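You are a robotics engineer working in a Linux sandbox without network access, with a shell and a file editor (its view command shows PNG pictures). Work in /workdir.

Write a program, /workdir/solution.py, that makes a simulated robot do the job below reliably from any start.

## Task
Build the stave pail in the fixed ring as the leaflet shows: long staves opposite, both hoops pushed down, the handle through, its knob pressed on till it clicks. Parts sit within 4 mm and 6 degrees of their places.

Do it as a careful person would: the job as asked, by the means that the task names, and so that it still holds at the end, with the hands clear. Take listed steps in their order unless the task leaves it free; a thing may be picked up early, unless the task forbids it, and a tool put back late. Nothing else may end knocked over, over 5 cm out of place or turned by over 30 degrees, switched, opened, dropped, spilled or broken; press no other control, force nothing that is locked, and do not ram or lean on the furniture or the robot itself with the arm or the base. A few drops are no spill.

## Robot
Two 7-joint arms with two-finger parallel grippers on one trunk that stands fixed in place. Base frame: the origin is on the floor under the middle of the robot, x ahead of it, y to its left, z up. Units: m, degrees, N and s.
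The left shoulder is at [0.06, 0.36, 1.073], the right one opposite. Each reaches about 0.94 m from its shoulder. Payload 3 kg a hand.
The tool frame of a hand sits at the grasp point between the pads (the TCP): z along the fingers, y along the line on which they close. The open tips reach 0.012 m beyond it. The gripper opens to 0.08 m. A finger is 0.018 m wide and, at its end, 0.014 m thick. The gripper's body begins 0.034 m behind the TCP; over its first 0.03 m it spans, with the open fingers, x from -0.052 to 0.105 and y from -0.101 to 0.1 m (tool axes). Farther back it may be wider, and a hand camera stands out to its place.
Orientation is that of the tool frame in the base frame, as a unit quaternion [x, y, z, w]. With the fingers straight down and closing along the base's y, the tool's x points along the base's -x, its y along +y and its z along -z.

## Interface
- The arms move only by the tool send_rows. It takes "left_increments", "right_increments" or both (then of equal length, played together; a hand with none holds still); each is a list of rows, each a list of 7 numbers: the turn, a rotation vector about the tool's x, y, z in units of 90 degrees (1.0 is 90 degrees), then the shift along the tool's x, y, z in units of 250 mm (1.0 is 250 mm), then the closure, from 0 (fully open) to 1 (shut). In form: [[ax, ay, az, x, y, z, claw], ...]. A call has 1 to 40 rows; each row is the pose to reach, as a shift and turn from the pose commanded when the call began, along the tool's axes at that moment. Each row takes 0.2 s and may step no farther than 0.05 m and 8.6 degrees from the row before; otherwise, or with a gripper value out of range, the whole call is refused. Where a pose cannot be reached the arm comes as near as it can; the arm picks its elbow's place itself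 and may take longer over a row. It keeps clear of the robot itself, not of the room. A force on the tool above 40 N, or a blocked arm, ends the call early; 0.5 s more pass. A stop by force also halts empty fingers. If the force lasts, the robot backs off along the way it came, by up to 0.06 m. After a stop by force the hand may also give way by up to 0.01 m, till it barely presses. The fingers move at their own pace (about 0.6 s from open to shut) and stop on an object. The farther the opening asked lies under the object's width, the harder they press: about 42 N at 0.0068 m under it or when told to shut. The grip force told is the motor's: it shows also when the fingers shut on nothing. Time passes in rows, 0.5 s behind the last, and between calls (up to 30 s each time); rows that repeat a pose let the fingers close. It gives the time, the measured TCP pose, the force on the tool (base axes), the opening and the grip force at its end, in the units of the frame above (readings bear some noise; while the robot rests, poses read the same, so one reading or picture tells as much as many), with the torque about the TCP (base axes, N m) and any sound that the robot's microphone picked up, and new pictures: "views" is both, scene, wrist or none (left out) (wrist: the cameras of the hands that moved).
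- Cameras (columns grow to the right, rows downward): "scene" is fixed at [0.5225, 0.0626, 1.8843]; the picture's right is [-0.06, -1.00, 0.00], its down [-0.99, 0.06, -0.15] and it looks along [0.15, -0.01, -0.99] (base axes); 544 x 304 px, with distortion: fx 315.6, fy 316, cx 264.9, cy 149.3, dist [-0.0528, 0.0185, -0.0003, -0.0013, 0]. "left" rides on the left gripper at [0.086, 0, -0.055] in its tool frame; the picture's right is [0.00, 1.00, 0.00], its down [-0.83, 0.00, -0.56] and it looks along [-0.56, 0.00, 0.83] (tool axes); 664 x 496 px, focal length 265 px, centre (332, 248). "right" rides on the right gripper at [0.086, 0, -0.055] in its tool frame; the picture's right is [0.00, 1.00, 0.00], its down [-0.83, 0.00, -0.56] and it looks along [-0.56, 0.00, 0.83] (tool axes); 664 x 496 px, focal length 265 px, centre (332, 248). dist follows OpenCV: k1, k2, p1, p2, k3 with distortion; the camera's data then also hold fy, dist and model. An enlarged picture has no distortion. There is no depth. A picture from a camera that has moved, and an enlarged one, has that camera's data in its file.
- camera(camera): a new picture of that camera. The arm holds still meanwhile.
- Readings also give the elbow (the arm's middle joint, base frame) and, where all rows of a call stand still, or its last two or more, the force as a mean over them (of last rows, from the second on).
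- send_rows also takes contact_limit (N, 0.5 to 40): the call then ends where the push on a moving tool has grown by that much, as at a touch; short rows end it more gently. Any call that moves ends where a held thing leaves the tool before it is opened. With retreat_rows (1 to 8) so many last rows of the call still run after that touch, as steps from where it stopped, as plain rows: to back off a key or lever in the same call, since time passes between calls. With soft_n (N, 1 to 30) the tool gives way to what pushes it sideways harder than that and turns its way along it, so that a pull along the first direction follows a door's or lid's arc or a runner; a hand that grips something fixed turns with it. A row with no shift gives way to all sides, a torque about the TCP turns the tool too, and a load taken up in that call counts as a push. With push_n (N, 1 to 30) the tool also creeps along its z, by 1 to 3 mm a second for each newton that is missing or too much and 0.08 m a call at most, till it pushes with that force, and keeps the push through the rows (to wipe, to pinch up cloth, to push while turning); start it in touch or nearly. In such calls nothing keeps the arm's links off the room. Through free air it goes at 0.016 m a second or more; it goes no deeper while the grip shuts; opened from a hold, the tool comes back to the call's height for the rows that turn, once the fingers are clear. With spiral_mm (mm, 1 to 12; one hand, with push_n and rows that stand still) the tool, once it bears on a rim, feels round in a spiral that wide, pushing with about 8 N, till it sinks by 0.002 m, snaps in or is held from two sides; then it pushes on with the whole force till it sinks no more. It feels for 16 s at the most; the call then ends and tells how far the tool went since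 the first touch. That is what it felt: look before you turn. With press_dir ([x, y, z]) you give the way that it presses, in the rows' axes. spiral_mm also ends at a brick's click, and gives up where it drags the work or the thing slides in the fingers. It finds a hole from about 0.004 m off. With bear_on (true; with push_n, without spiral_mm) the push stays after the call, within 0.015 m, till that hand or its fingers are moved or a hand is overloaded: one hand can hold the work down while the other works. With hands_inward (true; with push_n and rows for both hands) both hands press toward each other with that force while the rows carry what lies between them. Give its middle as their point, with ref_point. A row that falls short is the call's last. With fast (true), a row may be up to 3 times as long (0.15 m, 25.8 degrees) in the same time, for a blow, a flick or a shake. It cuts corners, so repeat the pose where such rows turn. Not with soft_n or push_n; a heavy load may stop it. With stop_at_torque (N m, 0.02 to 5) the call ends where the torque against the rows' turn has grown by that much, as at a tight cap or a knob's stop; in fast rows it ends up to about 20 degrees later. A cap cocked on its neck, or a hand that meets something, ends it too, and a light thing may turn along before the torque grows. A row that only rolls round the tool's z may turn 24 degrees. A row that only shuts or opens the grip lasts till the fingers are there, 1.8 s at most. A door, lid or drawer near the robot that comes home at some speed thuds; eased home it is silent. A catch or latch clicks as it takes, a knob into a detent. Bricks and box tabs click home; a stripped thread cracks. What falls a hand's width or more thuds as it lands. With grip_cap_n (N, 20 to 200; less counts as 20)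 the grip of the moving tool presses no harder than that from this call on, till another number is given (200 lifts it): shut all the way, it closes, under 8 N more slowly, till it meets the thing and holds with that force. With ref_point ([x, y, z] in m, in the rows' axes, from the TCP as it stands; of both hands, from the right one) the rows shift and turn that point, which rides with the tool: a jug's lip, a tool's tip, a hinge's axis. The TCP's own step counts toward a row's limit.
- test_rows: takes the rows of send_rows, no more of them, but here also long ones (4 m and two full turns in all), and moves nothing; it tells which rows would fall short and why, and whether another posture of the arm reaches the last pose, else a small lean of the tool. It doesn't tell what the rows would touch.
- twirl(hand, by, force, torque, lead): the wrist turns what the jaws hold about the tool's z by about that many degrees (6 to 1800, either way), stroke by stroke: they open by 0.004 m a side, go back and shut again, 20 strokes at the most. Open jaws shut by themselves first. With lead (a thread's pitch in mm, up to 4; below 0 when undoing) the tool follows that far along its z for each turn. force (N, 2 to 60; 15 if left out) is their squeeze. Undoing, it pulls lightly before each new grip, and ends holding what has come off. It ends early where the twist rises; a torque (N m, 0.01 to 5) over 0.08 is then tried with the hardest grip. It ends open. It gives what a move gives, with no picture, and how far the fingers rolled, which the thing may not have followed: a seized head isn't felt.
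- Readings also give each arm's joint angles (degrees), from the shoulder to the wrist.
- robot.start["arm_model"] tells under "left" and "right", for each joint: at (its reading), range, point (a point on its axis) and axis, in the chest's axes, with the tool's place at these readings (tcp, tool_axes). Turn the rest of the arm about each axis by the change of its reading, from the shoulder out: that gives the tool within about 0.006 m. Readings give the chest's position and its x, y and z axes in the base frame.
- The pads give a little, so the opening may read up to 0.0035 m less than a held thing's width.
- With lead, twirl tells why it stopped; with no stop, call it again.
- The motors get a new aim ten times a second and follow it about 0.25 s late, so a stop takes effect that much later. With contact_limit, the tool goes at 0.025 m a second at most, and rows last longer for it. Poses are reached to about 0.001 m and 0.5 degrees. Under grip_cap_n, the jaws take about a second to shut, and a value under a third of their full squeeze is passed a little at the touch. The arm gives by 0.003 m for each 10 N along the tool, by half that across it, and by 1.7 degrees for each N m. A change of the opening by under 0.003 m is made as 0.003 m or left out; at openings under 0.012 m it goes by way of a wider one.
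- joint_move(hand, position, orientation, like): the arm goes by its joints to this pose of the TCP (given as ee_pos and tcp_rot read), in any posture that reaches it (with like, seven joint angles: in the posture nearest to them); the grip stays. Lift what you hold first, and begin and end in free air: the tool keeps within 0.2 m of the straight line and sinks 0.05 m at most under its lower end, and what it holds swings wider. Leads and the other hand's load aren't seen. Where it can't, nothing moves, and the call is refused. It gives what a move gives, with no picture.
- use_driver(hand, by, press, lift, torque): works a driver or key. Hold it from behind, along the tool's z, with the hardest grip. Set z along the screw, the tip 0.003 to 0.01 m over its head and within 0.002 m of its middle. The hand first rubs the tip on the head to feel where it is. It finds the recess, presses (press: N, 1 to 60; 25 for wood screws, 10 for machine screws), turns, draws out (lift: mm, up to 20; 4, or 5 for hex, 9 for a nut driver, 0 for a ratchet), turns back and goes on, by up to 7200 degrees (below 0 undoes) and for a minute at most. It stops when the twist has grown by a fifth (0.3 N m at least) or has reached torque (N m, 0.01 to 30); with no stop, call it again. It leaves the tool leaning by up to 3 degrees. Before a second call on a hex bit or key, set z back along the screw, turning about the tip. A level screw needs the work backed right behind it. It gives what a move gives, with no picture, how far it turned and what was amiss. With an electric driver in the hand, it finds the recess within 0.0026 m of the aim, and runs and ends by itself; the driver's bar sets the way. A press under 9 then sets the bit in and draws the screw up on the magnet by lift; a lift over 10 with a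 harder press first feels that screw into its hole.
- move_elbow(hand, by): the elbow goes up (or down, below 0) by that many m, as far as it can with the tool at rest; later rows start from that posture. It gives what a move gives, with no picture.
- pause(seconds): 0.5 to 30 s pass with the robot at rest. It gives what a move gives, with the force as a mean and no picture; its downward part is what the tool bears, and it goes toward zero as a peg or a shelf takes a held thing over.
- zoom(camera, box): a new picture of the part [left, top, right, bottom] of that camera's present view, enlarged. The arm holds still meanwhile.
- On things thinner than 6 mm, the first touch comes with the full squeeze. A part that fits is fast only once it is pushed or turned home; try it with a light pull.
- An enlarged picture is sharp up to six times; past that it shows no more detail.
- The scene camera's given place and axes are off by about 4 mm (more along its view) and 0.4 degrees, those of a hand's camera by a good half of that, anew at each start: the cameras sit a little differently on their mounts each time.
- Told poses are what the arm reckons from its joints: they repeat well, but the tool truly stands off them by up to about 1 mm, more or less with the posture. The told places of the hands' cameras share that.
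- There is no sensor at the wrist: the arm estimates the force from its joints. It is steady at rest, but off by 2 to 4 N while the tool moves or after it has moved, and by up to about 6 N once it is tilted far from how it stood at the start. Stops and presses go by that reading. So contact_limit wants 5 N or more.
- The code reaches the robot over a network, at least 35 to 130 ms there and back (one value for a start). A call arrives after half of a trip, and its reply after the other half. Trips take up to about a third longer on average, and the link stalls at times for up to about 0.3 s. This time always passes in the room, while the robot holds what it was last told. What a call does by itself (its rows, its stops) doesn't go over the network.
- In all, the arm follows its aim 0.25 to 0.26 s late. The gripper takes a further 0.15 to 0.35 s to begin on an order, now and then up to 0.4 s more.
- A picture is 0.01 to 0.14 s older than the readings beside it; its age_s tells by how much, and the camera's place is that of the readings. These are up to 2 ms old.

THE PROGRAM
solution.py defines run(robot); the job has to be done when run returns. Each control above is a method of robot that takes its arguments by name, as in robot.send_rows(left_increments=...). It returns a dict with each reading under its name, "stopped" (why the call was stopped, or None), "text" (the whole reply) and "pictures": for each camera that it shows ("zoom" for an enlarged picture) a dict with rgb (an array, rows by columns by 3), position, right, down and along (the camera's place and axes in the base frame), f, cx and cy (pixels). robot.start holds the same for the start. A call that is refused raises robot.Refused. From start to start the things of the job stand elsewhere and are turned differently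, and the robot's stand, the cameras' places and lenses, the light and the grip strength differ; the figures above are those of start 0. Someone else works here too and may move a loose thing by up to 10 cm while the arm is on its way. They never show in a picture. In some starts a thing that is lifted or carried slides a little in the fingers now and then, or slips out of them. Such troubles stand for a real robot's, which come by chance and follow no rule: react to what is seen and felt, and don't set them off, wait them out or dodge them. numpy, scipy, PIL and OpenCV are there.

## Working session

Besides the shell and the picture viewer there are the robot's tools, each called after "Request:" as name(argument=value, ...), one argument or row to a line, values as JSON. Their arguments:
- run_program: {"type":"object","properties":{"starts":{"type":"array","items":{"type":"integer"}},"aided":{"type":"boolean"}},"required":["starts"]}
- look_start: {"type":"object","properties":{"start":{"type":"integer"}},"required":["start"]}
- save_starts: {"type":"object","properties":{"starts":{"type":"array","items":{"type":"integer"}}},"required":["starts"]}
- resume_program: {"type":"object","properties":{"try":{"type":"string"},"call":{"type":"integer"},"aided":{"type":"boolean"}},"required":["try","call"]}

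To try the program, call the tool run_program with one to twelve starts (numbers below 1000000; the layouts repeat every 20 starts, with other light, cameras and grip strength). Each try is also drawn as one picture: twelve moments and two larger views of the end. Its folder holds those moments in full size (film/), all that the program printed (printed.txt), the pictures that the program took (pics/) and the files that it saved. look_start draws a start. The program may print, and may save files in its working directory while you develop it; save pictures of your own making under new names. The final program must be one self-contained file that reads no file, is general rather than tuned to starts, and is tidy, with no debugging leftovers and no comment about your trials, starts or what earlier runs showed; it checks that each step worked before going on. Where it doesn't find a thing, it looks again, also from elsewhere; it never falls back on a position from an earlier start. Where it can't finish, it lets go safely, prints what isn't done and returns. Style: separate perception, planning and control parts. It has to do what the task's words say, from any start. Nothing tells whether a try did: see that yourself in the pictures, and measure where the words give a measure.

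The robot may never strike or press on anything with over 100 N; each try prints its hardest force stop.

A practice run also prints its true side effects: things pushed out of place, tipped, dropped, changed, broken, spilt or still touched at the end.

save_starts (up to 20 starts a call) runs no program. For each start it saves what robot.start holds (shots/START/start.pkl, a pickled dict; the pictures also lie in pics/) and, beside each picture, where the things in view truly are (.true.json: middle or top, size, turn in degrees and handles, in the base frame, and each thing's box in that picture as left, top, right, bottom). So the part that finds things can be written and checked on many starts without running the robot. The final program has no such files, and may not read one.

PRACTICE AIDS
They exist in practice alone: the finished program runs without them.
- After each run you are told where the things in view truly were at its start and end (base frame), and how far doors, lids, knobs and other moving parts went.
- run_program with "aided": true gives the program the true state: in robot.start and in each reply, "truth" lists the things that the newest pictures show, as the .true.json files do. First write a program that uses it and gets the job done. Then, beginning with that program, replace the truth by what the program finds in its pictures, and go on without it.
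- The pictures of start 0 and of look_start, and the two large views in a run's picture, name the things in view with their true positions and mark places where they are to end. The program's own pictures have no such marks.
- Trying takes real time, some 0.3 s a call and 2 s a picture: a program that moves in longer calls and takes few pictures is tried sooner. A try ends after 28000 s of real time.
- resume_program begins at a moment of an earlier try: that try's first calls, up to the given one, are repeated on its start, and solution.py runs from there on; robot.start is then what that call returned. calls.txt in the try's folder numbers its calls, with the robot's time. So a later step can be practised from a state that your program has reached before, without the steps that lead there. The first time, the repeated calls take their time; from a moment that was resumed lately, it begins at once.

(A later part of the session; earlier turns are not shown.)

```bash
cd /workdir; cat dev/src/31_finding.py
```

```text
# ======================================================================================
# Perception: finding the parts
# ======================================================================================

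WORK_AREA = np.array([(0.5, -0.5), (1.1, 0.7)])
TABLE_HEIGHTS = np.arange(0.64, 0.86, 0.015)
MAP_CELL = 0.002
LEAST_SUPPORT, GOOD_SUPPORT = 0.35, 0.75


def work_area_points(height):
    low, high = WORK_AREA
    xs, ys = (np.arange(a, b, MAP_CELL) for a, b in zip(low, high))
    return grid(xs, ys, [height]).reshape(len(xs), len(ys), 3)


def measure_table_tint(view):
    """The colour that most of the work area has."""
    points = work_area_points(TABLE_HEIGHTS.mean())[::8, ::8].reshape(-1, 3)
    tints = sampled(view.tint(), view.project(points[view.shows(points)])[0][None])[0]
    neighbours = (np.linalg.norm(tints[:, None] - tints[::10], axis=2) < 0.08).sum(axis=0)
    return np.median(tints[np.linalg.norm(tints - tints[::10][neighbours.argmax()], axis=1) < 0.15], axis=0)


def footprints(view, table_tint, variants, count=3, known=()):
    """The places where one of the variants would cover the table as the view shows it covered.

    The variants are bodies with their middles over the origin. The best comes first, and what
    lies in or behind known bodies is left out.
    """
    foreground, maps, found = view.foreground(table_tint), {}, []
    for body in variants:
        height = round(body.middle[2], 3)
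        if height not in maps:
            points = work_area_points(height)
            maps[height] = points, sampled(foreground - 0.3, view.project(points)[0])
        points, cover = maps[height]
        steps = span(body.shape.radius + 0.014, MAP_CELL)
        distances = body.distance(grid(steps, steps, [height])).reshape(len(steps), -1)
        inside, around = distances < 0.0008, (distances > 0.004) & (distances < 0.012)
        scores = cv2.filter2D(cover, -1, (inside / inside.sum() - around / around.sum()).astype(np.float32),
                              borderType=cv2.BORDER_CONSTANT)
        peaks = (scores == cv2.dilate(scores, np.ones((11, 11)))) & (scores > 0.12)
        found += [(score, Body(body.shape, shifted(body.pose, point * [1, 1, 0])))
                  for score, point in zip(scores[peaks], points[peaks])]
    best = []
    for _, body in sorted(found, key=lambda item: -item[0]):
        if (all(np.linalg.norm((body.middle - other.middle)[:2]) > 0.03 for other in best)
                and all(body.distance(other.cloud).min() > -0.004 for other in known)
                and view.shows(body.middle[None], known)[0]):
            best.append(body)
            if len(best) == count:
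                break
    return best


def centred(shape, axes, height, over=(0, 0)):
    """The shape, so turned, with its middle at that height over a place."""
    return Body(shape, pose(np.r_[over[:2], height] - axes @ shape.middle, axes))


def best_fit(views, variants, shifts, step, slack, others=(), pivot=None, tries=2):
    """The best supported body among the shifted variants, fitted, and its support."""
    rough = []
    for body in variants:
        scores = search(views, body, shifts, step, others)
        rough.append((scores.max(), Body(body.shape, shifted(body.pose, shifts[scores.argmax()]))))
    fitted = [fit(views, body, slack, others, pivot, reach=1.2 * step)
              for _, body in sorted(rough, key=lambda item: -item[0])[:tries]]
    return max(((body, support(views, body, others)) for body in fitted), key=lambda item: item[1])


def level_shifts(reach, step):
    return grid(span(reach, step), span(reach, step), [0])


def upright_pail(matrix):
    """The pail's frame, turned by whole staves so that its x points most nearly ahead."""
    return pose(matrix[:3, 3], turn(Z, wrapped(azimuth(matrix[:3, 0]), period=STAVE_SPAN)))


def find_pail(view, table_tint):
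    """The pail's frame from one wide view, or None."""
    discs = [centred(RING_DISC, np.eye(3), height - RING_FOOT) for height in TABLE_HEIGHTS]
    for disc in footprints(view, table_tint, discs):
        ray = unit(disc.middle - view.pose[:3, 3])
        shifts = (level_shifts(0.009, 0.003)[:, None] + span(0.04, 0.008)[:, None] * ray).reshape(-1, 3)
        turned = [Body(BOTTOM, disc.pose @ pose(axes=turn(Z, yaw))) for yaw in np.arange(0, STAVE_SPAN, 4)]
        bottom, _ = best_fit([view], turned, shifts, 0.003, [0.01, 0.01, 0.02, 0, 0, 3], tries=4)
        ring = Body(RING, bottom.pose)
        if support([view], bottom, [ring]) > 0.5 and support([view], ring, [bottom]) > 0.35:
            return upright_pail(bottom.pose)
    return None


def calibrate(views, pail):
    """The pail's frame and the camera's correction, from views of the bottom from all round."""
    def pairs_at(change):
        correction, frame_now = twisted(np.eye(4), change[6:12]), twisted(pail, change[:6])
        return [(view, Body(BOTTOM, view.pose @ inverse(view.pose @ correction) @ shifted(frame_now, own)))
                for view, own in zip(views, change[12:].reshape(-1, 3))]

    slack = ([0.008] * 3 + [0, 0, 0.04] + [0.002, 0.002, 0.004] + [0.005] * 3 + [0.0004] * 3 * len(views))
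    change = align(pairs_at, slack, [Body(RING, pail)], 0.008)
    if np.median([support([view], body, [Body(RING, body.pose)]) for view, body in pairs_at(change)]) < 0.6:
        raise Trouble("the views of the bottom do not agree")
    return twisted(pail, change[:6]), twisted(np.eye(4), change[6:12])


def find_rack(view, table_tint, pail):
    """The rack from one wide view, or None."""
    height = pail[2, 3] + RING_FOOT + RACK_HEIGHT / 2
    boxes = [centred(RACK, turn(Z, yaw), height) for yaw in range(-45, 45, 5)]
    return next(iter(footprints(view, table_tint, boxes, 1, [Body(RING, pail), Body(BOTTOM, pail)])), None)


def paleness(views, stave, shifts):
    """How pale the views show a short stave's top, for each shift of it: 0 to 1."""
    top = outward(stave.pose, grid([mid_wall(SHORT_HEIGHT)], span(0.012, 0.006), [SHORT_HEIGHT]))
    return np.mean([sampled(view.lab[..., 0], view.project(top + shifts[:, None])[0]).min(axis=1)
                    for view in views], axis=0) / 100


def find_racked_staves(views, rack):
    """The ten staves, which all face one way, as views from above show them."""
    tiles = level_shifts(0.12, 0.06) + rack.pose[:3, 3] * [1, 1, 0]
    shifts = level_shifts(0.03, 0.002)
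    places = (tiles[:, None] + shifts).reshape(-1, 3)

    def peaks(shape, yaw, count, others):
        stave = centred(shape, turn(Z, yaw), rack.pose[2, 3] + RACK_FLOOR + shape.middle[2])
        all_but_the_tops = Body(RACK, shifted(rack.pose, (2 * shape.middle[2] - 0.07) * Z))
        scores = np.concatenate([search(views, stave, tile + shifts, 0.002, [all_but_the_tops, *others], 60)
                                 for tile in tiles])
        if shape is SHORT_STAVE:
            scores += paleness(views, stave, places)
        found, total = list(others), 0.0
        while len(found) < len(others) + count:
            for other in found:
                scores[np.linalg.norm((places - other.middle)[:, :2], axis=1) < 0.04] = -1
            found.append(Body(shape, shifted(stave.pose, places[scores.argmax()])))
            total += scores.max()
        return total, yaw, found

    _, yaw, shorts = max((peaks(SHORT_STAVE, azimuth(rack.pose[:3, 0]) + way, STAVE_COUNT - 2, [])
                          for way in (0, 90, 180, 270)), key=lambda option: option[0])
    staves = peaks(LONG_STAVE, yaw, 2, shorts)[2]
    for stave in staves:
        others = [rack, *all_but(staves, stave)]
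        stave.pose = fit(views, stave, [0.003, 0.003, 0.0003, 0, 0, 2], others).pose
        if support(views, stave, others) < LEAST_SUPPORT:
            raise Trouble("the staves in the rack cannot all be made out")
    return staves


def leaning(place, lean, sway=0.0, shift=(0, 0, 0)):
    """A stave's pose, leaning outward and swaying sideways about its foot by so many degrees."""
    return twisted(place, np.r_[shift, np.radians([sway, lean, 0])], FOOT)


def stance(stave, place):
    """The stave's lean and sway in degrees, and the shift of its foot, as against a place."""
    relative = inverse(place) @ stave.pose
    up = relative[:3, 2]
    return (math.degrees(math.atan2(up[0], up[2])), math.degrees(math.atan2(-up[1], up[2])),
            outward(relative, FOOT) - FOOT)


def slid_to(stave, seen):
    """The upright stave's pose, moved along its row in the rack to where it was seen."""
    return shifted(stave.pose, stance(seen, stave.pose)[2][1] * stave.pose[:3, 1])


def refind_racked(views, shape, place, others, reach):
    """A stave within reach of its place in the rack, where it may slide and lean; or None."""
    variants = [Body(shape, leaning(place, lean)) for lean in np.arange(-14, 12, 1.0)]
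    shifts = span(reach, 0.002)[:, None] * place[:3, 1]
    stave, share = best_fit(views, variants, shifts, 0.002, [0.0007, 0.003, 0.0005, 0.3, 2, 2], others, FOOT)
    return stave if share > LEAST_SUPPORT else None


def refind_seated(views, stave, place, others):
    """A stave at its place in the ring, even if it leans or stands high; or None."""
    variants = [Body(stave.shape, leaning(place, lean, sway))
                for lean in np.arange(-18, 18.1, 1.0) for sway in (-2, 0, 2)]
    shifts = grid([0], span(0.004, 0.002), [0, 0.004, 0.008, 0.012, 0.016]) @ place[:3, :3].T
    slack = [0.001, 0.002, 0.001, 0.7, 2, 1.5]
    expected = fit(views, stave, slack, others, FOOT)
    share = support(views, expected, others)
    if share < GOOD_SUPPORT:
        other, other_share = best_fit(views, variants, shifts, 0.002, slack, others, FOOT, 4)
        if other_share > share + 0.12:
            expected, share = other, other_share
    return expected if share > LEAST_SUPPORT else None


def refind_bottom(views, pail, others):
    """The pose of the bottom, which lies loose in the ring. Each view may be off by a shift of its own."""
    def bottom_at(change):
        return twisted(pail, np.r_[change[:2], 0, 0, 0, change[2]])

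    def pairs_at(change):
        return [(view, Body(shape, shifted(matrix, own))) for view, own in zip(views, change[3:].reshape(-1, 3))
                for shape, matrix in ((RING, pail), (BOTTOM, bottom_at(change)))]

    return bottom_at(align(pairs_at, [0.002, 0.002, 0.02] + [0.001] * 3 * len(views), others, 0.003))


def refind_held(views, tool, load, others):
    """The held body's pose in the tool frame, after it may have slid between the pads; or None."""
    def slid(change):
        return Body(load.shape, twisted(tool, change) @ load.pose)

    def refined(start):
        slack = np.r_[0.002, 0.0005, 0.003, np.radians([1, 2, 1.5])]
        end = start + align(lambda change: [(view, slid(start + change)) for view in views], slack, others, 0.003)
        return support(views, slid(end), others), end

    def likeliest(turns):
        shifts = grid(span(0.008, 0.002), span(0.002, 0.001), span(0.012, 0.002))
        rough = []
        for turned in np.radians(turns):
            scores = search(views, slid(np.r_[0, 0, 0, turned]), shifts @ tool[:3, :3].T, 0.002, others)
            rough.append((scores.max(), np.r_[shifts[scores.argmax()], turned]))
        return [start for _, start in sorted(rough, key=lambda item: -item[0])[:3]]

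    slides = [(grid([0], span(12, 1.5), [0]), 0.04)]
    if load.shape is LONG_STAVE:
        slides.append((grid(span(6, 3), span(6, 3), span(6, 3)), 0.09))
    share, best = refined(np.zeros(6))
    for turns, margin in slides:
        other_share, other = max(map(refined, likeliest(turns)), key=lambda item: item[0])
        if other_share > share + margin:
            share, best = other_share, other
    while (again := refined(best))[0] > share + 0.015:
        share, best = again
    return Body(load.shape, inverse(tool) @ slid(best).pose) if share > LEAST_SUPPORT else None


def resting_poses(shape, table_height):
    """The ways in which a loose part may rest on the table, each with its middle over the origin."""
    def on_its_side(step, heights):
        return [centred(shape, frame(way, np.cross(way, Z)), table_height + height)
                for way in (turn(Z, yaw) @ X for yaw in range(0, 360, step)) for height in heights]

    if shape is HANDLE:
        return on_its_side(5, (0.009, REST_HEIGHT))
    upright = [centred(shape, np.eye(3), table_height + shape.middle[2])]
    return upright + on_its_side(20, (HEAD_RADIUS,)) if shape is KNOB else upright


def refind_resting(views, variants, near, reach, others):
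    """The variant that rests within reach of a place, fitted; or None."""
    rough = []
    for variant in variants:
        body = centred(variant.shape, variant.pose[:3, :3], variant.middle[2], near)
        shifts = level_shifts(reach, 0.002)
        scores = search(views, body, shifts, 0.003, others)
        rough.append((scores.max(), Body(body.shape, shifted(body.pose, shifts[scores.argmax()]))))
    fitted = []
    for _, body in sorted(rough, key=lambda item: -item[0])[:5]:
        upward = np.abs(body.pose[2, :3])
        slack = np.r_[0.003 - 0.002 * upward, 1.0 + 5.0 * upward] * [1, 1, 1, 1, 1, 0]
        body = fit(views, body, slack, others, reach=0.004)
        fitted.append((support(views, body, others), body))
    share, body = max(fitted, key=lambda item: item[0])
    return body if share > LEAST_SUPPORT + 0.1 else None


def clutter(view, table_tint):
    """A function that tells how much of the table is covered at the given points, from 0 to 1."""
    foreground = view.foreground(table_tint)
    return lambda points: sampled(foreground, view.project(points)[0][None]).mean()


def refind_hoop(views, shape, pail, others):
    """A hoop round the pail, even if it has stuck on its way down; or None."""
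    seat = hoop_seat(shape, pail)
    tilts = [np.eye(3)] + [turn(turn(Z, yaw) @ X, tilt) for tilt in (3, 6, 10) for yaw in range(0, 360, 30)]
    variants = [Body(shape, seat @ pose(axes=tilt)) for tilt in tilts]
    shifts = grid([0], [0], np.arange(0, LONG_HEIGHT - shape.ledge, 0.002))
    slack = [0.0015, 0.0015, 0.002, 2, 2, 0]
    seated = fit(views, Body(shape, seat), slack, others)
    share = support(views, seated, others)
    hoop, other_share = best_fit(views, variants, shifts, 0.002, slack, others, tries=4)
    if other_share < share + 0.08:
        hoop, other_share = seated, share
    return hoop if other_share > LEAST_SUPPORT else None


def register(view, landmarks, others):
    """Shifts the view's camera so that it sees the landmarks where they are known to stand.

    Returns that shift.
    """
    def pairs_at(shift):
        return [(view, Body(body.shape, shifted(body.pose, shift))) for body in landmarks]

    shift = align(pairs_at, [0.001] * 3, others, 0.004)
    view.pose = shifted(view.pose, -shift)
    return shift
```

```bash
cd /workdir; cat dev/src/40_routes.py dev/src/41_staves.py
```

```text
# ======================================================================================
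# Planning: what an arm can reach, and its ways through free air
# ======================================================================================

DOWN = frame(-Z, Y)


def poses_of(coordinates):
    """Tool poses from rows of (x, y, z, tilt about x, tilt about y, yaw from DOWN)."""
    coordinates = np.atleast_2d(coordinates)
    tilts = Rotation.from_rotvec(coordinates[:, 3:] * [1, 1, 0])
    yaws = Rotation.from_rotvec(coordinates[:, 3:] * [0, 0, 1])
    poses = np.tile(np.eye(4), (len(coordinates), 1, 1))
    poses[:, :3, :3] = (tilts * yaws).as_matrix() @ DOWN
    poses[:, :3, 3] = coordinates[:, :3]
    return poses


def effort(first, second):
    """The length of a way between coordinates, with turns counted in."""
    return np.linalg.norm((second - first) * [1, 1, 1, 0.25, 0.25, 0.2], axis=-1)


class Kinematics:
    """One arm's reach with its elbow up. Its twist is the hand's turn on the wrist, in degrees."""

    def __init__(self, model, chest):
        points = outward(chest, model["point"])
        axes = np.array(model["axis"]) @ chest[:3, :3].T
        self.first_tool = chest @ pose(model["tcp"], frame(*np.array(model["tool_axes"])[[2, 1]]))
        self.shoulder = points[0]
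        self.upper_arm = np.linalg.norm(points[3] - points[0])
        self.forearm = np.linalg.norm(points[4] - points[3])
        self.crook = math.acos(abs(unit(points[4] - points[3]) @ unit(axes[4])))
        wrist = inward(self.first_tool, points[5])
        self.behind, self.aside = -wrist[2], math.hypot(*wrist[:2])
        self.sense = -np.sign(axes[6] @ self.first_tool[:3, 2])
        self.twist_zero = azimuth(wrist) - self.sense * model["at"][6]
        self.twist_range = np.sort(self.twist_at(np.array(model["range"][6])))

    def twist_at(self, last_joint):
        return self.twist_zero + self.sense * last_joint

    def spare(self, tools):
        """How much farther the arm could stretch."""
        way = tools[..., :3, 3] - self.shoulder
        along = dot(way, tools[..., :3, 2])
        across = np.sqrt(np.maximum(dot(way, way) - along ** 2, 0))
        return self.upper_arm + self.forearm - np.hypot(along - self.behind, across - self.aside)

    def _posture(self, tools):
        """The way from the hand's stem to the wrist, and the forearm's direction."""
        z = tools[..., :3, 2]
        stem = tools[..., :3, 3] - self.behind * z - self.shoulder
        forearm = unit(stem)
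        for _ in range(3):
            side = -unit(forearm - z * dot(forearm, z)[..., None])
            wrist = stem + self.aside * side
            length = np.linalg.norm(wrist, axis=-1)
            cosine = (self.forearm ** 2 + length ** 2 - self.upper_arm ** 2) / (2 * self.forearm * length)
            dip = (np.arccos(np.clip(cosine, -1, 1)) + self.crook)[..., None]
            ahead = unit(wrist)
            forearm = ahead * np.cos(dip) - unit(Z - ahead * ahead[..., 2:]) * np.sin(dip)
        return side, forearm

    def wrist_angles(self, tools):
        """The twist, the bend between forearm and hand, and that bend's roll from downward."""
        side, forearm = self._posture(tools)
        z = tools[..., :3, 2]
        twist = np.degrees(np.arctan2(dot(side, tools[..., :3, 1]), dot(side, tools[..., :3, 0])))
        roll = angle(np.cross(forearm, z), np.cross(forearm, -Z))
        return wrapped(twist, self.twist_range.mean()), angle(forearm, z), roll

    def wrist_distance(self, tool, points):
        """How far each point is from the wrist, which bulges out on one side."""
        side, forearm = self._posture(tool)
        wrist = tool[:3, 3] - self.behind * tool[:3, 2] + self.aside * side
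        bulge = wrist + WRIST_BULGE * unit(np.cross(tool[:3, 2], forearm))
        return np.linalg.norm(points[:, None] - [wrist, bulge], axis=2).min(axis=1) - WRIST_RADIUS

    def gaps(self, tools, opening, points):
        """How near the hand or its wrist comes to each point, on its way through the poses."""
        gaps = np.full(len(points), 1.0)
        for tool in tools:
            near = (np.abs(inward(tool, points) - [0.03, 0, -0.14]) < [0.11, 0.13, 0.18]).all(axis=1)
            gaps[near] = np.minimum(gaps[near], hand_distance(tool, opening, points[near]))
            gaps = np.minimum(gaps, self.wrist_distance(tool, points))
        return gaps

    def twist_room(self, tools):
        """Degrees left to the end of the twist, with what a swing of the elbow adds."""
        twist = self.wrist_angles(tools)[0]
        swing = np.interp(self.spare(tools), [0.0, 0.03], [-4.0, 10.0])
        return np.minimum(twist - self.twist_range[0], self.twist_range[1] - twist) + swing

    def ease(self, tools):
        """Above zero where the arm is neither stretched, twisted to its end nor straight at the wrist."""
        _, bend, roll = self.wrist_angles(tools)
        return np.min([(self.spare(tools) - 0.002) / 0.002, self.twist_room(tools) / 3,
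                       (bend - 20) / 20, (130 - roll) / 20], axis=0)

    def coordinates(self, tool, twist=None):
        """The inverse of poses_of, with the yaw counted the way that the wrist can go."""
        tilt = unit(np.cross(-Z, tool[:3, 2])) * math.radians(angle(-Z, tool[:3, 2]))
        yaw = azimuth((rotation(-tilt) @ tool[:3, :3] @ DOWN.T)[:, 0])
        leaning = [np.r_[tool[:3, 3], share * tilt[:2], math.radians(yaw)] for share in np.linspace(0, 1, 8)]
        twists = self.wrist_angles(poses_of(leaning))[0]
        by_tilt = wrapped(np.diff(twists)).sum()
        upright = (twists[-1] if twist is None else twist) - by_tilt
        yaw = wrapped(yaw, upright + azimuth(tool[:3, 3] - self.shoulder))
        return np.r_[tool[:3, 3], tilt[:2], math.radians(yaw)]


class Relief:
    """The heights of all that stands above a floor, grown by a clearance."""

    CELL, CORNER, CELLS = 0.004, np.array([0.0, -1.0]), (400, 500)

    def __init__(self, floor, points, clearance=0.012):
        heights = np.full(self.CELLS, floor, np.float32)
        np.maximum.at(heights, self._cells(points), points[:, 2])
        size = 2 * round(clearance / self.CELL) + 1
        disc = cv2.getStructuringElement(cv2.MORPH_ELLIPSE, (size, size))
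        self.heights = cv2.dilate(heights, disc) + 0.008

    def _cells(self, points):
        cells = np.rint((points[..., :2] - self.CORNER) / self.CELL).astype(int)
        cells = np.clip(cells, 0, np.array(self.CELLS) - 1)
        return cells[..., 0], cells[..., 1]

    def clears(self, tools, cloud):
        """Whether a cloud that rides on the tool stays above everything, for each pose."""
        points = cloud @ np.swapaxes(tools[..., :3, :3], -1, -2) + tools[..., None, :3, 3]
        return (points[..., 2] > self.heights[self._cells(points)]).all(axis=-1)


class Router:
    """Finds ways and viewpoints for a hand with all that it carries."""

    def __init__(self, kinematics, relief, cloud):
        self.kinematics, self.relief, self.cloud = kinematics, relief, cloud
        self.random = np.random.default_rng(0)

    def admits(self, tools):
        return (self.kinematics.ease(tools) > 0) & self.relief.clears(tools, self.cloud)

    def _is_open(self, start, goal):
        count = max(2, math.ceil(effort(start, goal) / 0.012))
        tools = poses_of(np.linspace(start, goal, count + 1))
        ease, twists = self.kinematics.ease(tools), self.kinematics.wrist_angles(tools)[0]
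        return (ease.min() >= min(0, ease[0], ease[-1]) and np.abs(np.diff(twists)).max() < 30
                and self.relief.clears(tools[1:-1], self.cloud).all())

    def _corners(self, start, goal):
        if self._is_open(start, goal):
            return []
        lifted = grid([0], [0], np.arange(0.02, 0.25, 0.02), [0], [0], [0])
        for spread in (0.5, 1.0, 2.0):
            shares = np.repeat(self.random.choice([0, 0, 0.25, 0.5, 0.75, 1, 1], (900, 2)), 3, axis=1)
            noise = self.random.normal(size=(900, 6)) * [0.05, 0.05, 0.05, 0.15, 0.15, 0.3]
            vias = start + shares * (goal - start) + spread * (noise + [0, 0, 0.04, 0, 0, 0])
            vias = vias[self.admits(poses_of(vias))]
            vias = vias[np.argsort(effort(start, vias) + effort(vias, goal))][:200]
            vias = sorted([*vias, *(via for via in np.r_[start + lifted, goal + lifted]
                                    if self.admits(poses_of(via))[0])],
                          key=lambda via: effort(start, via) + effort(via, goal))
            firsts, lasts = [], []
            for via in vias:
                from_start, to_goal = self._is_open(start, via), self._is_open(via, goal)
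                if from_start and to_goal:
                    return [via]
                firsts += [via] * int(from_start)
                lasts += [via] * int(to_goal)
            pairs = sorted(itertools.product(firsts[:25], lasts[:25]),
                           key=lambda p: effort(start, p[0]) + effort(*p) + effort(p[1], goal))
            for pair in pairs[:250]:
                if self._is_open(*pair):
                    return list(pair)
        raise NoWay("there is no free way for the hand")

    def route(self, start, twist, goal):
        """The poses of a free way, spaced as rows."""
        ends = [self.kinematics.coordinates(start, twist), self.kinematics.coordinates(goal)]
        corners = [ends[0], *self._corners(*ends), ends[1]]
        poses = []
        for first, second in zip(corners, corners[1:]):
            way = second - first
            count = math.ceil(max(np.linalg.norm(way[:3]) / 0.04,
                                  (np.linalg.norm(way[3:5]) + abs(way[5])) / math.radians(8), 1))
            poses += list(poses_of(np.linspace(first, second, count + 1)[1:]))
        return poses

    def viewpoint(self, mount, target, direction, distance, twist, level=None):
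        """The free tool pose that comes nearest to the wish.

        The camera is to stand at that distance and in that direction from the target, with the
        direction `level`, if one is given, running across its picture.
        """
        count = 6000
        directions = unit(unit(direction) + self.random.normal(size=(count, 3))
                          * self.random.choice([0.03, 0.15, 0.4], (count, 1)))
        distances = distance * np.exp(self.random.choice([-0.15, 0, 0, 0.15, 0.3, 0.5], count))
        sides = unit(np.cross(directions, self.random.normal(size=(count, 3))))
        cameras = np.tile(np.eye(4), (count, 1, 1))
        cameras[:, :3, :3] = np.stack([np.cross(directions, sides), sides, -directions], axis=-1)
        cameras[:, :3, 3] = target + directions * distances[:, None]
        tools = cameras @ inverse(mount)
        twists, bends, rolls = self.kinematics.wrist_angles(tools)
        costs = ((angle(directions, direction) / 15) ** 2 + (np.log(distances / distance) / 0.25) ** 2
                 + ((twists - twist) / 50) ** 2)
        if level is not None:
            costs += (wrapped(angle(cameras[:, :3, 0], level), period=180) / 8) ** 2
        easy = ((self.kinematics.spare(tools) > 0.008) & (self.kinematics.twist_room(tools) > 20)
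                & (bends > 35) & (bends < 140) & (rolls < 70))
        for tool in tools[easy][np.argsort(costs[easy])]:
            if self.relief.clears(shifted(tool, -0.01 * Z), self.cloud):
                return tool
        raise NoWay("the camera cannot get a look at it")


# ======================================================================================
# Planning: grips on the staves, and their ways into the ring
# ======================================================================================

GROOVE_AIM, GROOVE_PLAY = 0.0008, 0.0015
FACE_OPENING, EDGE_OPENING, LET_GO_OPENING, NUDGE_OPENING = 0.028, 0.072, 0.018, 0.024
LOOSE_EDGE_OPENING = 0.052


def face_grip(side, slant=0.0, offset=0.0, depth=0.012):
    """The tool in a short stave's frame, with the pads on its faces and the tips so deep."""
    height = SHORT_HEIGHT - depth + FINGERTIP
    return pose([mid_wall(height), offset, height], frame(turn(STAVE_OUT, slant) @ -STAVE_UP, side * STAVE_OUT))


def edge_grip(side, slant):
    """The tool in a long stave's frame, with the pads on its edges beside the hole."""
    return pose([mid_wall(HOLE_HEIGHT) + 0.001, 0, HOLE_HEIGHT + 0.003],
                frame(turn(Y, slant) @ -STAVE_UP, side * Y))


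def shortfall(values, wanted):
    return np.maximum(wanted - np.asarray(values), 0)


class Surroundings:
    """The bodies round a stave's place, for measuring the gaps to them point by point.

    A stave that comes down straight wedges its neighbours back to their own places, so its
    gaps are measured to those.
    """

    def __init__(self, bodies, place):
        middles = [(body, inward(place, body.middle)) for body in bodies]
        neighbours = [Body(body.shape, place @ pose(axes=turn(Z, np.sign(middle[1]) * STAVE_SPAN)))
                      for body, middle in middles if np.linalg.norm((middle - SHORT_STAVE.middle)[:2]) < 0.06]
        self.neighbours = [(body, body.cloud) for body in neighbours]
        cloud = np.concatenate([np.zeros((0, 3)), *(body.cloud for body in bodies)])
        self.tops = cloud[cloud[:, 2] > place[2, 3] + LEDGES[1]]

    def hand_gaps(self, tool, opening):
        return hand_distance(tool, opening, self.tops)

    def gaps(self, stave):
        own = stave.cloud
        return np.concatenate([[1.0], *(np.r_[body.distance(own), stave.distance(cloud)]
                                        for body, cloud in self.neighbours)])


@dataclass
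class Seating:
    """A way to bring a stave home: the grip, and how the stave stands when it is let go."""
    cost: float
    grip: np.ndarray
    lean: float = 0.0
    sway: float = 0.0
    rise: float = 0.002


def strain(kinematics, tool):
    """How far a pose is from being reached with ease, as a length."""
    return (shortfall(kinematics.spare(tool), 0.005)
            + 0.0003 * shortfall(kinematics.twist_room(tool), 3.0))


def plan_long_seating(kinematics, source, place, racked, seated):
    """The least slanted grip that reaches both the stave in the rack and its place."""
    def seating(side, slant):
        grip = edge_grip(side, slant)
        cost = 1e-4 * slant
        for end, surroundings in ((source, racked), (place, seated)):
            tools = np.array([shifted(end, rise * Z) @ grip for rise in (0, 0.06)])
            way_in = [backed(tools[0], distance) for distance in np.arange(0, 0.1, 0.02)]
            cost += (shortfall(kinematics.spare(tools), 0.012).sum() + 10 * strain(kinematics, tools).sum()
                     + 0.02 * shortfall(kinematics.ease(tools), 0).sum()
                     + shortfall(kinematics.gaps(way_in, EDGE_OPENING, surroundings.tops), 0.018).sum())
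        return Seating(cost, grip)

    return min((seating(side, slant) for side in (-1, 1) for slant in range(0, 80, 2)),
               key=lambda option: option.cost)


def plan_short_seating(kinematics, source, place, seated):
    """The grip, and the least lean at letting go, that keep the hand clear and within reach."""
    def unpack(side, values):
        lean, sway, slant, offset, rise, depth = values
        return Seating(0.0, face_grip(side, slant, offset / 1000, depth / 1000), lean, sway, rise / 1000)

    def faults(values, side):
        plan = unpack(side, values)
        stave = Body(SHORT_STAVE, leaning(place, plan.lean, plan.sway, plan.rise * Z))
        tool = stave.pose @ plan.grip
        return np.r_[500 * shortfall(seated.hand_gaps(tool, LET_GO_OPENING), 0.007),
                     1000 * shortfall(seated.gaps(stave), 0.0002),
                     10000 * strain(kinematics, tool),
                     10000 * strain(kinematics, shifted(source, 0.06 * Z) @ plan.grip),
                     (values - [0, 0, 0, 0, 3, 13]) * [0.35, 0.5, 0.07, 0.1, 0.2, 0.6]]

    options = []
    for side, lean, slant in itertools.product((-1, 1), (0, -8), (-15, 0, 15)):
        start = np.array([lean, 0, slant, 0, 6.0, 12.0])
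        if np.linalg.norm(faults(start, side)) < 300:
            result = least_squares(faults, start, args=(side,), max_nfev=30, x_scale=[1, 1, 3, 3, 2, 2],
                                   bounds=([-12, -8, -30, -12, 3, 10], [5, 8, 30, 12, 9, 13]))
            options.append(unpack(side, result.x))
            options[-1].cost = result.cost
    return min(options, key=lambda option: option.cost, default=Seating(math.inf, np.eye(4)))


def plan_descent(router, load, place, plan, seated):
    """The held stave's poses from free air down to where it is let go."""
    grip = inverse(load.pose)

    def stave_at(values, rise):
        out, aside, lean, sway = values
        return Body(load.shape, leaning(place, lean, sway, (out / 1000, aside / 1000, rise)))

    def faults(values, rise, below):
        stave = stave_at(values, rise)
        tool = stave.pose @ grip
        wanted = np.interp(rise, [0.012, 0.03, 0.06], [0.0002, 0.002, 0.005])
        in_groove = np.interp(rise, [0.016, 0.03], [20, 0.03])
        aim = np.interp(rise, [0.003, 0.01], [0, 1000 * GROOVE_AIM])
        return np.r_[500 * shortfall(seated.hand_gaps(tool, LET_GO_OPENING), 0.007),
                     np.interp(rise, [0.01, 0.03], [1000, 400]) * shortfall(seated.gaps(stave), wanted),
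                     10000 * strain(router.kinematics, tool),
                     (values - below) * [0.15, 0.15, 0.25, 0.25],
                     (values[:2] - [aim, 0]) * in_groove, 0.05 * values[2:]]

    values, staves = np.array([0, 0, plan.lean, plan.sway]), []
    for rise in np.r_[np.arange(plan.rise, 0.036, 0.008), np.arange(0.045, 0.26, 0.015)]:
        values = least_squares(faults, values, args=(rise, values), max_nfev=25, x_scale=[2, 2, 1, 1]).x
        stave = stave_at(values, rise)
        tool = stave.pose @ grip
        askew = rise < BOTTOM_THICKNESS and np.abs(values[2:] - [plan.lean, plan.sway]).max() > 3
        if (askew or router.kinematics.spare(tool) < 0.002 or seated.gaps(stave).min() < -0.002
                or seated.hand_gaps(tool, LET_GO_OPENING).min(initial=1.0) < -0.0005):
            break
        staves.append(stave.pose)
        if rise > 0.04 and router.relief.clears(shifted(tool, -0.003 * Z), router.cloud):
            return staves[::-1]
    raise Trouble("as it is held, there is no way down to the stave's place")


def plan_nudge(kinematics, stave, place, axes, seated):
    """The cost of the tool pose at which a fingertip has pushed a leaning stave upright, and that pose.

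    The fingers straddle the stave's top, with the tool's axes near to the given ones.
    """
    way = -np.sign(stance(stave, place)[0])
    side = -way * np.sign(axes[:, 1] @ place[:3, 0])
    height = 2 * stave.shape.middle[2] - 0.007
    radius = inner_radius(height) - 0.002 if way > 0 else outer_radius(height) + 0.002

    def tool_at(values):
        turned = rotation(np.radians(values[:3])) @ axes
        corners = np.array([[x, side * NUDGE_OPENING / 2, FINGERTIP] for x in (-0.009, 0.009)]) @ turned.T
        foremost = abs((corners[0] - corners[1]) @ place[:3, 0]) / 2
        return pose(outward(place, [radius - way * foremost, values[3] / 1000, height]) - corners.mean(axis=0),
                    turned)

    def faults(values):
        tool = tool_at(values)
        return 1000 * np.r_[0.4 * shortfall(seated.hand_gaps(tool, NUDGE_OPENING), 0.007),
                            10 * strain(kinematics, tool), values * [7e-5, 7e-5, 7e-5, 1e-4]]

    best = min((least_squares(faults, [0, 0, yaw, 0], max_nfev=25, bounds=([-23, -23, -26, -12], [23, 23, 26, 12]))
                for yaw in (-17, 0, 17)), key=lambda result: result.cost)
    return best.cost, tool_at(best.x)
```

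```bash
cd /workdir; cat dev/src/42_loose.py dev/src/60_control.py
```

```text
# ======================================================================================
# Planning: fingertip touches, and grips on the hoops, the handle and the knob
# ======================================================================================

HOOP_OPENING, ROUND_OPENING = 0.024, 0.04
GUARD_GAP, GUARD_PUSH = 0.009, 0.0035


@dataclass
class Option:
    """A pose to choose from, and what speaks against it."""
    cost: float
    pose: np.ndarray


def awkwardness(kinematics, tools, opening, obstacles):
    """How hard a row of poses is to reach and how near the hand comes to obstacles, as a length."""
    tools = np.array(tools)
    return (shortfall(kinematics.spare(tools), 0.015).sum() + 10 * strain(kinematics, tools).sum()
            + 0.02 * shortfall(kinematics.ease(tools), 0.5).sum()
            + 10 * np.linalg.norm(shortfall(kinematics.gaps(tools, opening, obstacles), 0.015) ** 2))


def finger_corners(tool, opening):
    return outward(tool, np.concatenate([grid(*box.T) for box in finger_boxes(opening)]))


def plan_guard(kinematics, stave, place, obstacles):
    """Two poses of the shut fingertips: just off a long stave's inner face, and on it once it is upright."""
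    tips = finger_corners(np.eye(4), 0.0)
    tips = tips[tips[:, 2] > 0]
    upright, present = outward(place, LONG_STAVE.cloud), stave.cloud
    obstacles = obstacles[np.linalg.norm(obstacles - outward(place, LONG_HEIGHT * Z), axis=1) < 0.35]
    options = []
    for height, bearing, dip, roll in itertools.product((0.14, 0.178), range(-70, 71, 10), range(30, 61, 5),
                                                        range(0, 360, 15)):
        axes = turn(Z, bearing) @ turn(Y, 90 + dip) @ turn(Z, roll)
        spot = np.array([inner_radius(height), 0, height])
        touch = place @ pose(spot - max(tips @ axes.T, key=lambda tip: tip @ STAVE_OUT), axes)
        tipped = max(spot[0] - inward(place, outward(stave.pose, spot))[0], 0)
        aloof = shifted(touch, -(GUARD_GAP + tipped) * place[:3, 0])
        tools = np.array([touch, aloof, backed(aloof, 0.03), backed(aloof, 0.06)])
        if (kinematics.ease(tools).min() > 0.3 and kinematics.spare(tools).min() > 0.006
                and hand_distance(touch, 0.0, upright).min() > -0.0005
                and hand_distance(aloof, 0.0, present).min() > GUARD_GAP / 2):
            far = upright[np.linalg.norm(upright - outward(place, spot), axis=1) > 0.04]
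            gap = kinematics.gaps(tools, 0.0, np.concatenate([obstacles, far])).min()
            if gap > 0.005:
                options.append(Option(1e-5 * abs(bearing) - min(gap, 0.025), np.array([aloof, touch])))
    return min(options, key=lambda option: option.cost, default=Option(math.inf, None))


def plan_bottom_touch(kinematics, place, obstacles):
    """The pose at which the shut fingertips rest on the bottom, beside an empty place."""
    tips = finger_corners(np.eye(4), 0.0)
    options = []
    for inset, bearing, tilt, roll in itertools.product((0.008, 0.03, 0.07), range(-180, 180, 15),
                                                        range(0, 61, 10), range(0, 360, 90)):
        axes = turn(Z, bearing) @ turn(Y, tilt) @ DOWN @ turn(Z, roll)
        spot = np.array([BOTTOM_APOTHEM - inset, 0, BOTTOM_THICKNESS]) - FINGERTIP * axes[:, 2]
        spot[2] = BOTTOM_THICKNESS - (tips @ axes.T)[:, 2].min()
        tool = place @ pose(spot, axes)
        tools = np.array([tool, backed(tool, 0.04), backed(tool, 0.08)])
        if kinematics.ease(tools).min() > 0.3 and outward(tool, PALM_BOXES.reshape(-1, 3))[:, 2].min() > place[2, 3]:
            gap = kinematics.gaps(tools, 0.0, obstacles).min()
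            if gap > 0.003:
                options.append(Option(5e-5 * tilt - min(gap, 0.015), tool))
    return min(options, key=lambda option: option.cost, default=Option(math.inf, None))


def hoop_grips(hoop):
    """Tool poses with the pads on the hoop's wall."""
    shape = hoop.shape
    for bearing, side, slant in itertools.product(range(0, 360, 10), (-1, 1), range(-24, 25, 6)):
        radial = turn(Z, bearing) @ X
        axes = frame(turn(radial, slant) @ -Z, side * radial)
        tips = shape.wall_radius * radial + 0.4 * shape.height * Z
        yield Option(3e-4 * abs(slant), hoop.pose @ pose(tips - FINGERTIP * axes[:, 2], axes))


def round_grips(body, table_height):
    """Tool poses with the pads on the knob or on the handle's head, and none ahead of its front."""
    front, best_slant = (ROD_LENGTH, 45) if body.shape is HANDLE else (0.001, 0)
    axis = body.pose[:3, 2]
    bearings = range(0, 360, 10) if axis[2] > 0.7 else (azimuth(axis) - 90, azimuth(axis) + 90)
    hand = hand_cloud(ROUND_OPENING)
    for bearing, slant in itertools.product(bearings, range(-50, 51, 5)):
        across = turn(Z, bearing) @ X
        tool = pose(outward(body.pose, (front + 0.008) * Z), frame(turn(across, slant) @ -Z, across))
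        ahead = front + 0.002 - inward(body.pose, finger_corners(tool, ROUND_OPENING))[:, 2].min()
        tool = shifted(tool, max(ahead, 0) * axis)
        sunk = table_height + 0.003 - outward(tool, hand)[:, 2].min()
        if tool[:3, 2] @ axis < 0.05 and sunk < 0.008:
            facing_away = body.shape is HANDLE and tool[2, 0] < 0
            yield Option(2e-4 * abs(abs(slant) - best_slant) + 0.01 * facing_away,
                         shifted(tool, max(sunk, 0) * Z))


def plan_transfer(kinematics, body, grips, goals, opening, obstacles, covered):
    """The grip, in the body's frame, that suits it both where it rests and at one of its goals."""
    def at_source(grip):
        tips = finger_corners(grip.pose, opening)
        tips = tips[tips[:, 2] < tips[:, 2].min() + 0.012] * [1, 1, 0] + body.middle * Z
        return (grip.cost + 0.02 * covered(tips)
                + awkwardness(kinematics, [grip.pose, shifted(grip.pose, 0.06 * Z)], opening, obstacles))

    grips = [grip for grip in grips if kinematics.spare(grip.pose) > 0.003]
    options = []
    for cost, grip in sorted(((at_source(grip), grip) for grip in grips), key=lambda item: item[0])[:12]:
        own = inverse(body.pose) @ grip.pose
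        options.append(Option(cost + plan_goal(kinematics, grip.pose, own, goals, opening, obstacles).cost, own))
    if not options:
        raise Trouble("it lies out of reach")
    return min(options, key=lambda option: option.cost).pose


def plan_goal(kinematics, tool, grip, goals, opening, obstacles):
    """The easiest goal for a body that the tool holds. A goal is a row of poses, by which the body arrives."""
    twist = kinematics.wrist_angles(tool)[0]

    def cost(tools):
        camera_below = max(-tools[-1][2, 0], 0)
        return (1e-5 * abs(kinematics.wrist_angles(tools[0])[0] - twist) + 0.005 * camera_below
                + awkwardness(kinematics, tools, opening, obstacles))

    return min((Option(cost(goal @ grip), goal) for goal in goals if kinematics.spare(goal @ grip).min() > 0),
               key=lambda option: option.cost, default=Option(math.inf, None))


def centre_of_tops(staves, pail):
    """The pail's frame, shifted to the middle of the circle on which the short staves end."""
    top = [outer_radius(SHORT_HEIGHT), 0, SHORT_HEIGHT]
    tops = inward(pail, [outward(stave.pose, top) for stave in staves])[:, :2]
    a, b, _ = np.linalg.lstsq(np.column_stack([2 * tops, np.ones(len(tops))]), dot(tops, tops), rcond=None)[0]
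    return pail @ pose((a, b, 0))


def hoop_goals(shape, centre):
    """A hoop's poses above the long staves, and round the tops of the short ones."""
    heights = (LONG_HEIGHT + 0.025, SHORT_HEIGHT - 0.4 * shape.height + 0.005)
    return np.array([[centre @ pose(height * Z, turn(Z, yaw)) for height in heights]
                     for yaw in range(0, 360, 10)])


def rolled_goals(origin, axis, run_up):
    """Poses with their z along an axis, first drawn back along it and then at the origin, in every roll."""
    level = frame(axis, np.cross(axis, Z))
    return np.array([[pose(origin + back * axis, level @ turn(Z, roll)) for back in (run_up, 0)]
                     for roll in range(-180, 180, 10)])


def plan_hoop_push(kinematics, shape, pail, bearings, obstacles):
    """The pose at which the shut fingertips touch the rim of a hoop that is all the way down.

    The first of the bearings round the pail is the one most wanted.
    """
    top = shape.ledge + shape.height
    wall = outer_radius(top, LEDGES.index(shape.ledge) + 1) + 0.0015
    overhang = shape.wall_radius + 0.0011 - wall
    above = obstacles[inward(pail, obstacles)[:, 2] > top + 0.02]
    options = []
    for bearing, side, tilt in itertools.product(bearings, (-1, 1), range(10, 46, 5)):
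        axes = frame(turn(Y, tilt) @ -Z, side * Y)
        edge = np.array([wall, 0, top + overhang * math.tan(math.radians(tilt))])
        tips = edge + 0.009 * (turn(Y, tilt) @ X)
        tool = pail @ pose(axes=turn(Z, bearing)) @ pose(tips - FINGERTIP * axes[:, 2], axes)
        if kinematics.spare(tool) > 0.005 and hand_distance(tool, 0.0, above).min() > 0.0035:
            options.append(Option(1e-4 * (abs(bearing - bearings[0]) + tilt)
                                  + awkwardness(kinematics, [tool, backed(tool, 0.04)], 0.0, above), tool))
    if not options:
        raise Trouble("the hoop cannot be reached with a fingertip")
    return min(options, key=lambda option: option.cost).pose


# ======================================================================================
# Control: one arm with its gripper and camera
# ======================================================================================

class Arm:
    """Drives one arm. `load` is the body that it holds, posed in the tool frame, and `source` is
    the tool's pose when it took that body.

    `bias` and `correction` make up for the errors in the told poses of the arm and its camera.
    """

    def __init__(self, robot, name):
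        self.robot, self.name = robot, name
        start = robot.start
        chest = pose(start["chest position"], np.array(start["chest axes"]).T)
        self.kinematics = Kinematics(start["arm_model"][name], chest)
        picture = start["pictures"][name]
        self.mount = inverse(self.kinematics.first_tool) @ camera_pose(picture)
        self.focal, self.centre = picture["f"], np.array([picture["cx"], picture["cy"]])
        self.picture_size = np.array(picture["rgb"].shape[1::-1])
        self.bias, self.correction = np.zeros(3), np.eye(4)
        self.load = self.source = None
        self.opening = FULL_OPENING
        self.read(start)

    def read(self, reply):
        name = self.name
        self.tool = pose(reply[f"{name}_ee_pos"] + self.bias,
                         Rotation.from_quat(reply[f"{name}_tcp_rot"]).as_matrix())
        self.width = reply[f"{name}_gripper_width"]
        self.joints = np.array(reply[f"{name}_joint angles"])

    @property
    def twist(self):
        return self.kinematics.twist_at(self.joints[6])

    @property
    def camera(self):
        return self.tool @ self.mount @ self.correction

    def cloud(self):
        """Points on the hand and on its load, in the tool frame."""
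        hand = hand_cloud(max(self.opening, self.width))
        return np.concatenate([hand, self.load.cloud]) if self.load else hand

    def held(self):
        return Body(self.load.shape, self.tool @ self.load.pose)

    def holding(self, load_pose):
        """The tool pose that brings the load to a pose."""
        return load_pose @ inverse(self.load.pose)

    def rows(self, poses):
        steps = [inverse(self.tool) @ goal for goal in poses]
        return [[*(Rotation.from_matrix(step[:3, :3]).as_rotvec() / (math.pi / 2)).tolist(),
                 *(step[:3, 3] / 0.25).tolist(), float(1 - self.opening / FULL_OPENING)]
                for step in steps]

    def _send(self, poses, **options):
        reply = self.robot.send_rows(**{f"{self.name}_increments": self.rows(poses)}, **options)
        self.read(reply)
        if "left the tool" in (reply["stopped"] or ""):
            self.load = None
            raise Slipped("it slipped out of the fingers")
        if "out of reach" in reply["text"] and apart(self.tool, poses[-1])[0] > 0.003:
            raise Trouble(f"the {self.name} arm fell short")
        return reply

    def _calls(self, poses):
        """Cuts a way into calls, each of which begins where the tool then stands."""
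        while poses:
            distance, swing = apart(self.tool, poses[0])
            if distance > 0.048 or swing > 8.4:
                poses = line(self.tool, poses[0], 0.04) + poses[1:]
            count = next((k for k, goal in enumerate(poses) if k == 40 or apart(self.tool, goal)[1] > 150),
                         len(poses))
            yield poses[:count]
            poses = poses[count:]

    def follow(self, poses, opening=None):
        """Goes through the poses, where nothing should be met."""
        if opening is not None:
            self.opening = opening
        for part in self._calls(list(poses)):
            stop = self._send(part)["stopped"]
            if stop:
                raise Trouble(f"the {self.name} arm was stopped: {stop}")

    def feel(self, poses, limit=7.0):
        """Goes through the poses till something is touched, and tells whether it was."""
        return any(self._send(part, contact_limit=limit)["stopped"] for part in self._calls(list(poses)))

    def move(self, goal, step=0.015, opening=None):
        self.follow(line(self.tool, goal, step), opening)

    def settle(self, goal):
        """Takes out what is left of the error after a longer move."""
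        for _ in range(3):
            distance, swing = apart(self.tool, goal)
            if distance < 0.0003 and swing < 0.2:
                return
            self.follow(line(self.tool, goal, 0.015) + [goal])

    def grip(self, opening):
        """Works the fingers with the tool at rest."""
        self.follow([self.tool] * 3, opening)

    def look(self, around=None):
        """A view from the hand's camera; enlarged, if there are points that it should frame."""
        if around is None:
            picture = self.robot.camera(camera=self.name)["pictures"][self.name]
        else:
            points = inward(self.camera, around)
            pixels = self.centre + self.focal * points[:, :2] / np.maximum(points[:, 2:], 0.02)
            low, high = pixels.min(axis=0), pixels.max(axis=0)
            share = np.clip(np.max((high - low + 16) / self.picture_size), 1 / 6, 1)
            size = share * self.picture_size
            corner = np.clip((low + high - size) / 2, 0, self.picture_size - size)
            box = np.rint(np.r_[corner, corner + size]).astype(int).tolist()
            picture = self.robot.zoom(camera=self.name, box=box)["pictures"]["zoom"]
        camera = shifted(camera_pose(picture), self.bias) @ self.correction
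        return View(picture, camera, Body(finger_shape(self.width), self.tool))

    def calibrate(self, bias, correction):
        self.tool = shifted(self.tool, bias - self.bias)
        self.kinematics.shoulder = self.kinematics.shoulder + bias - self.bias
        self.bias, self.correction = bias, correction

    def relax(self):
        """Brings an elbow that has wandered back up; the tool has to be in free air."""
        if abs(self.joints[2]) > 15:
            upright = self.joints * [0.5, 1, 0, 1, 0, 1, 1]
            self.read(self.robot.joint_move(
                hand=self.name, position=(self.tool[:3, 3] - self.bias).tolist(), like=upright.tolist(),
                orientation=Rotation.from_matrix(self.tool[:3, :3]).as_quat().tolist()))


def shift_together(robot, shifts):
    """Shifts both hands at once, each by its own small vector, and returns the robot's reply."""
    reply = robot.send_rows(**{f"{arm.name}_increments": arm.rows([shifted(arm.tool, shift)] * 2)
                               for arm, shift in shifts.items()})
    for arm in shifts:
        arm.read(reply)
    return reply
```

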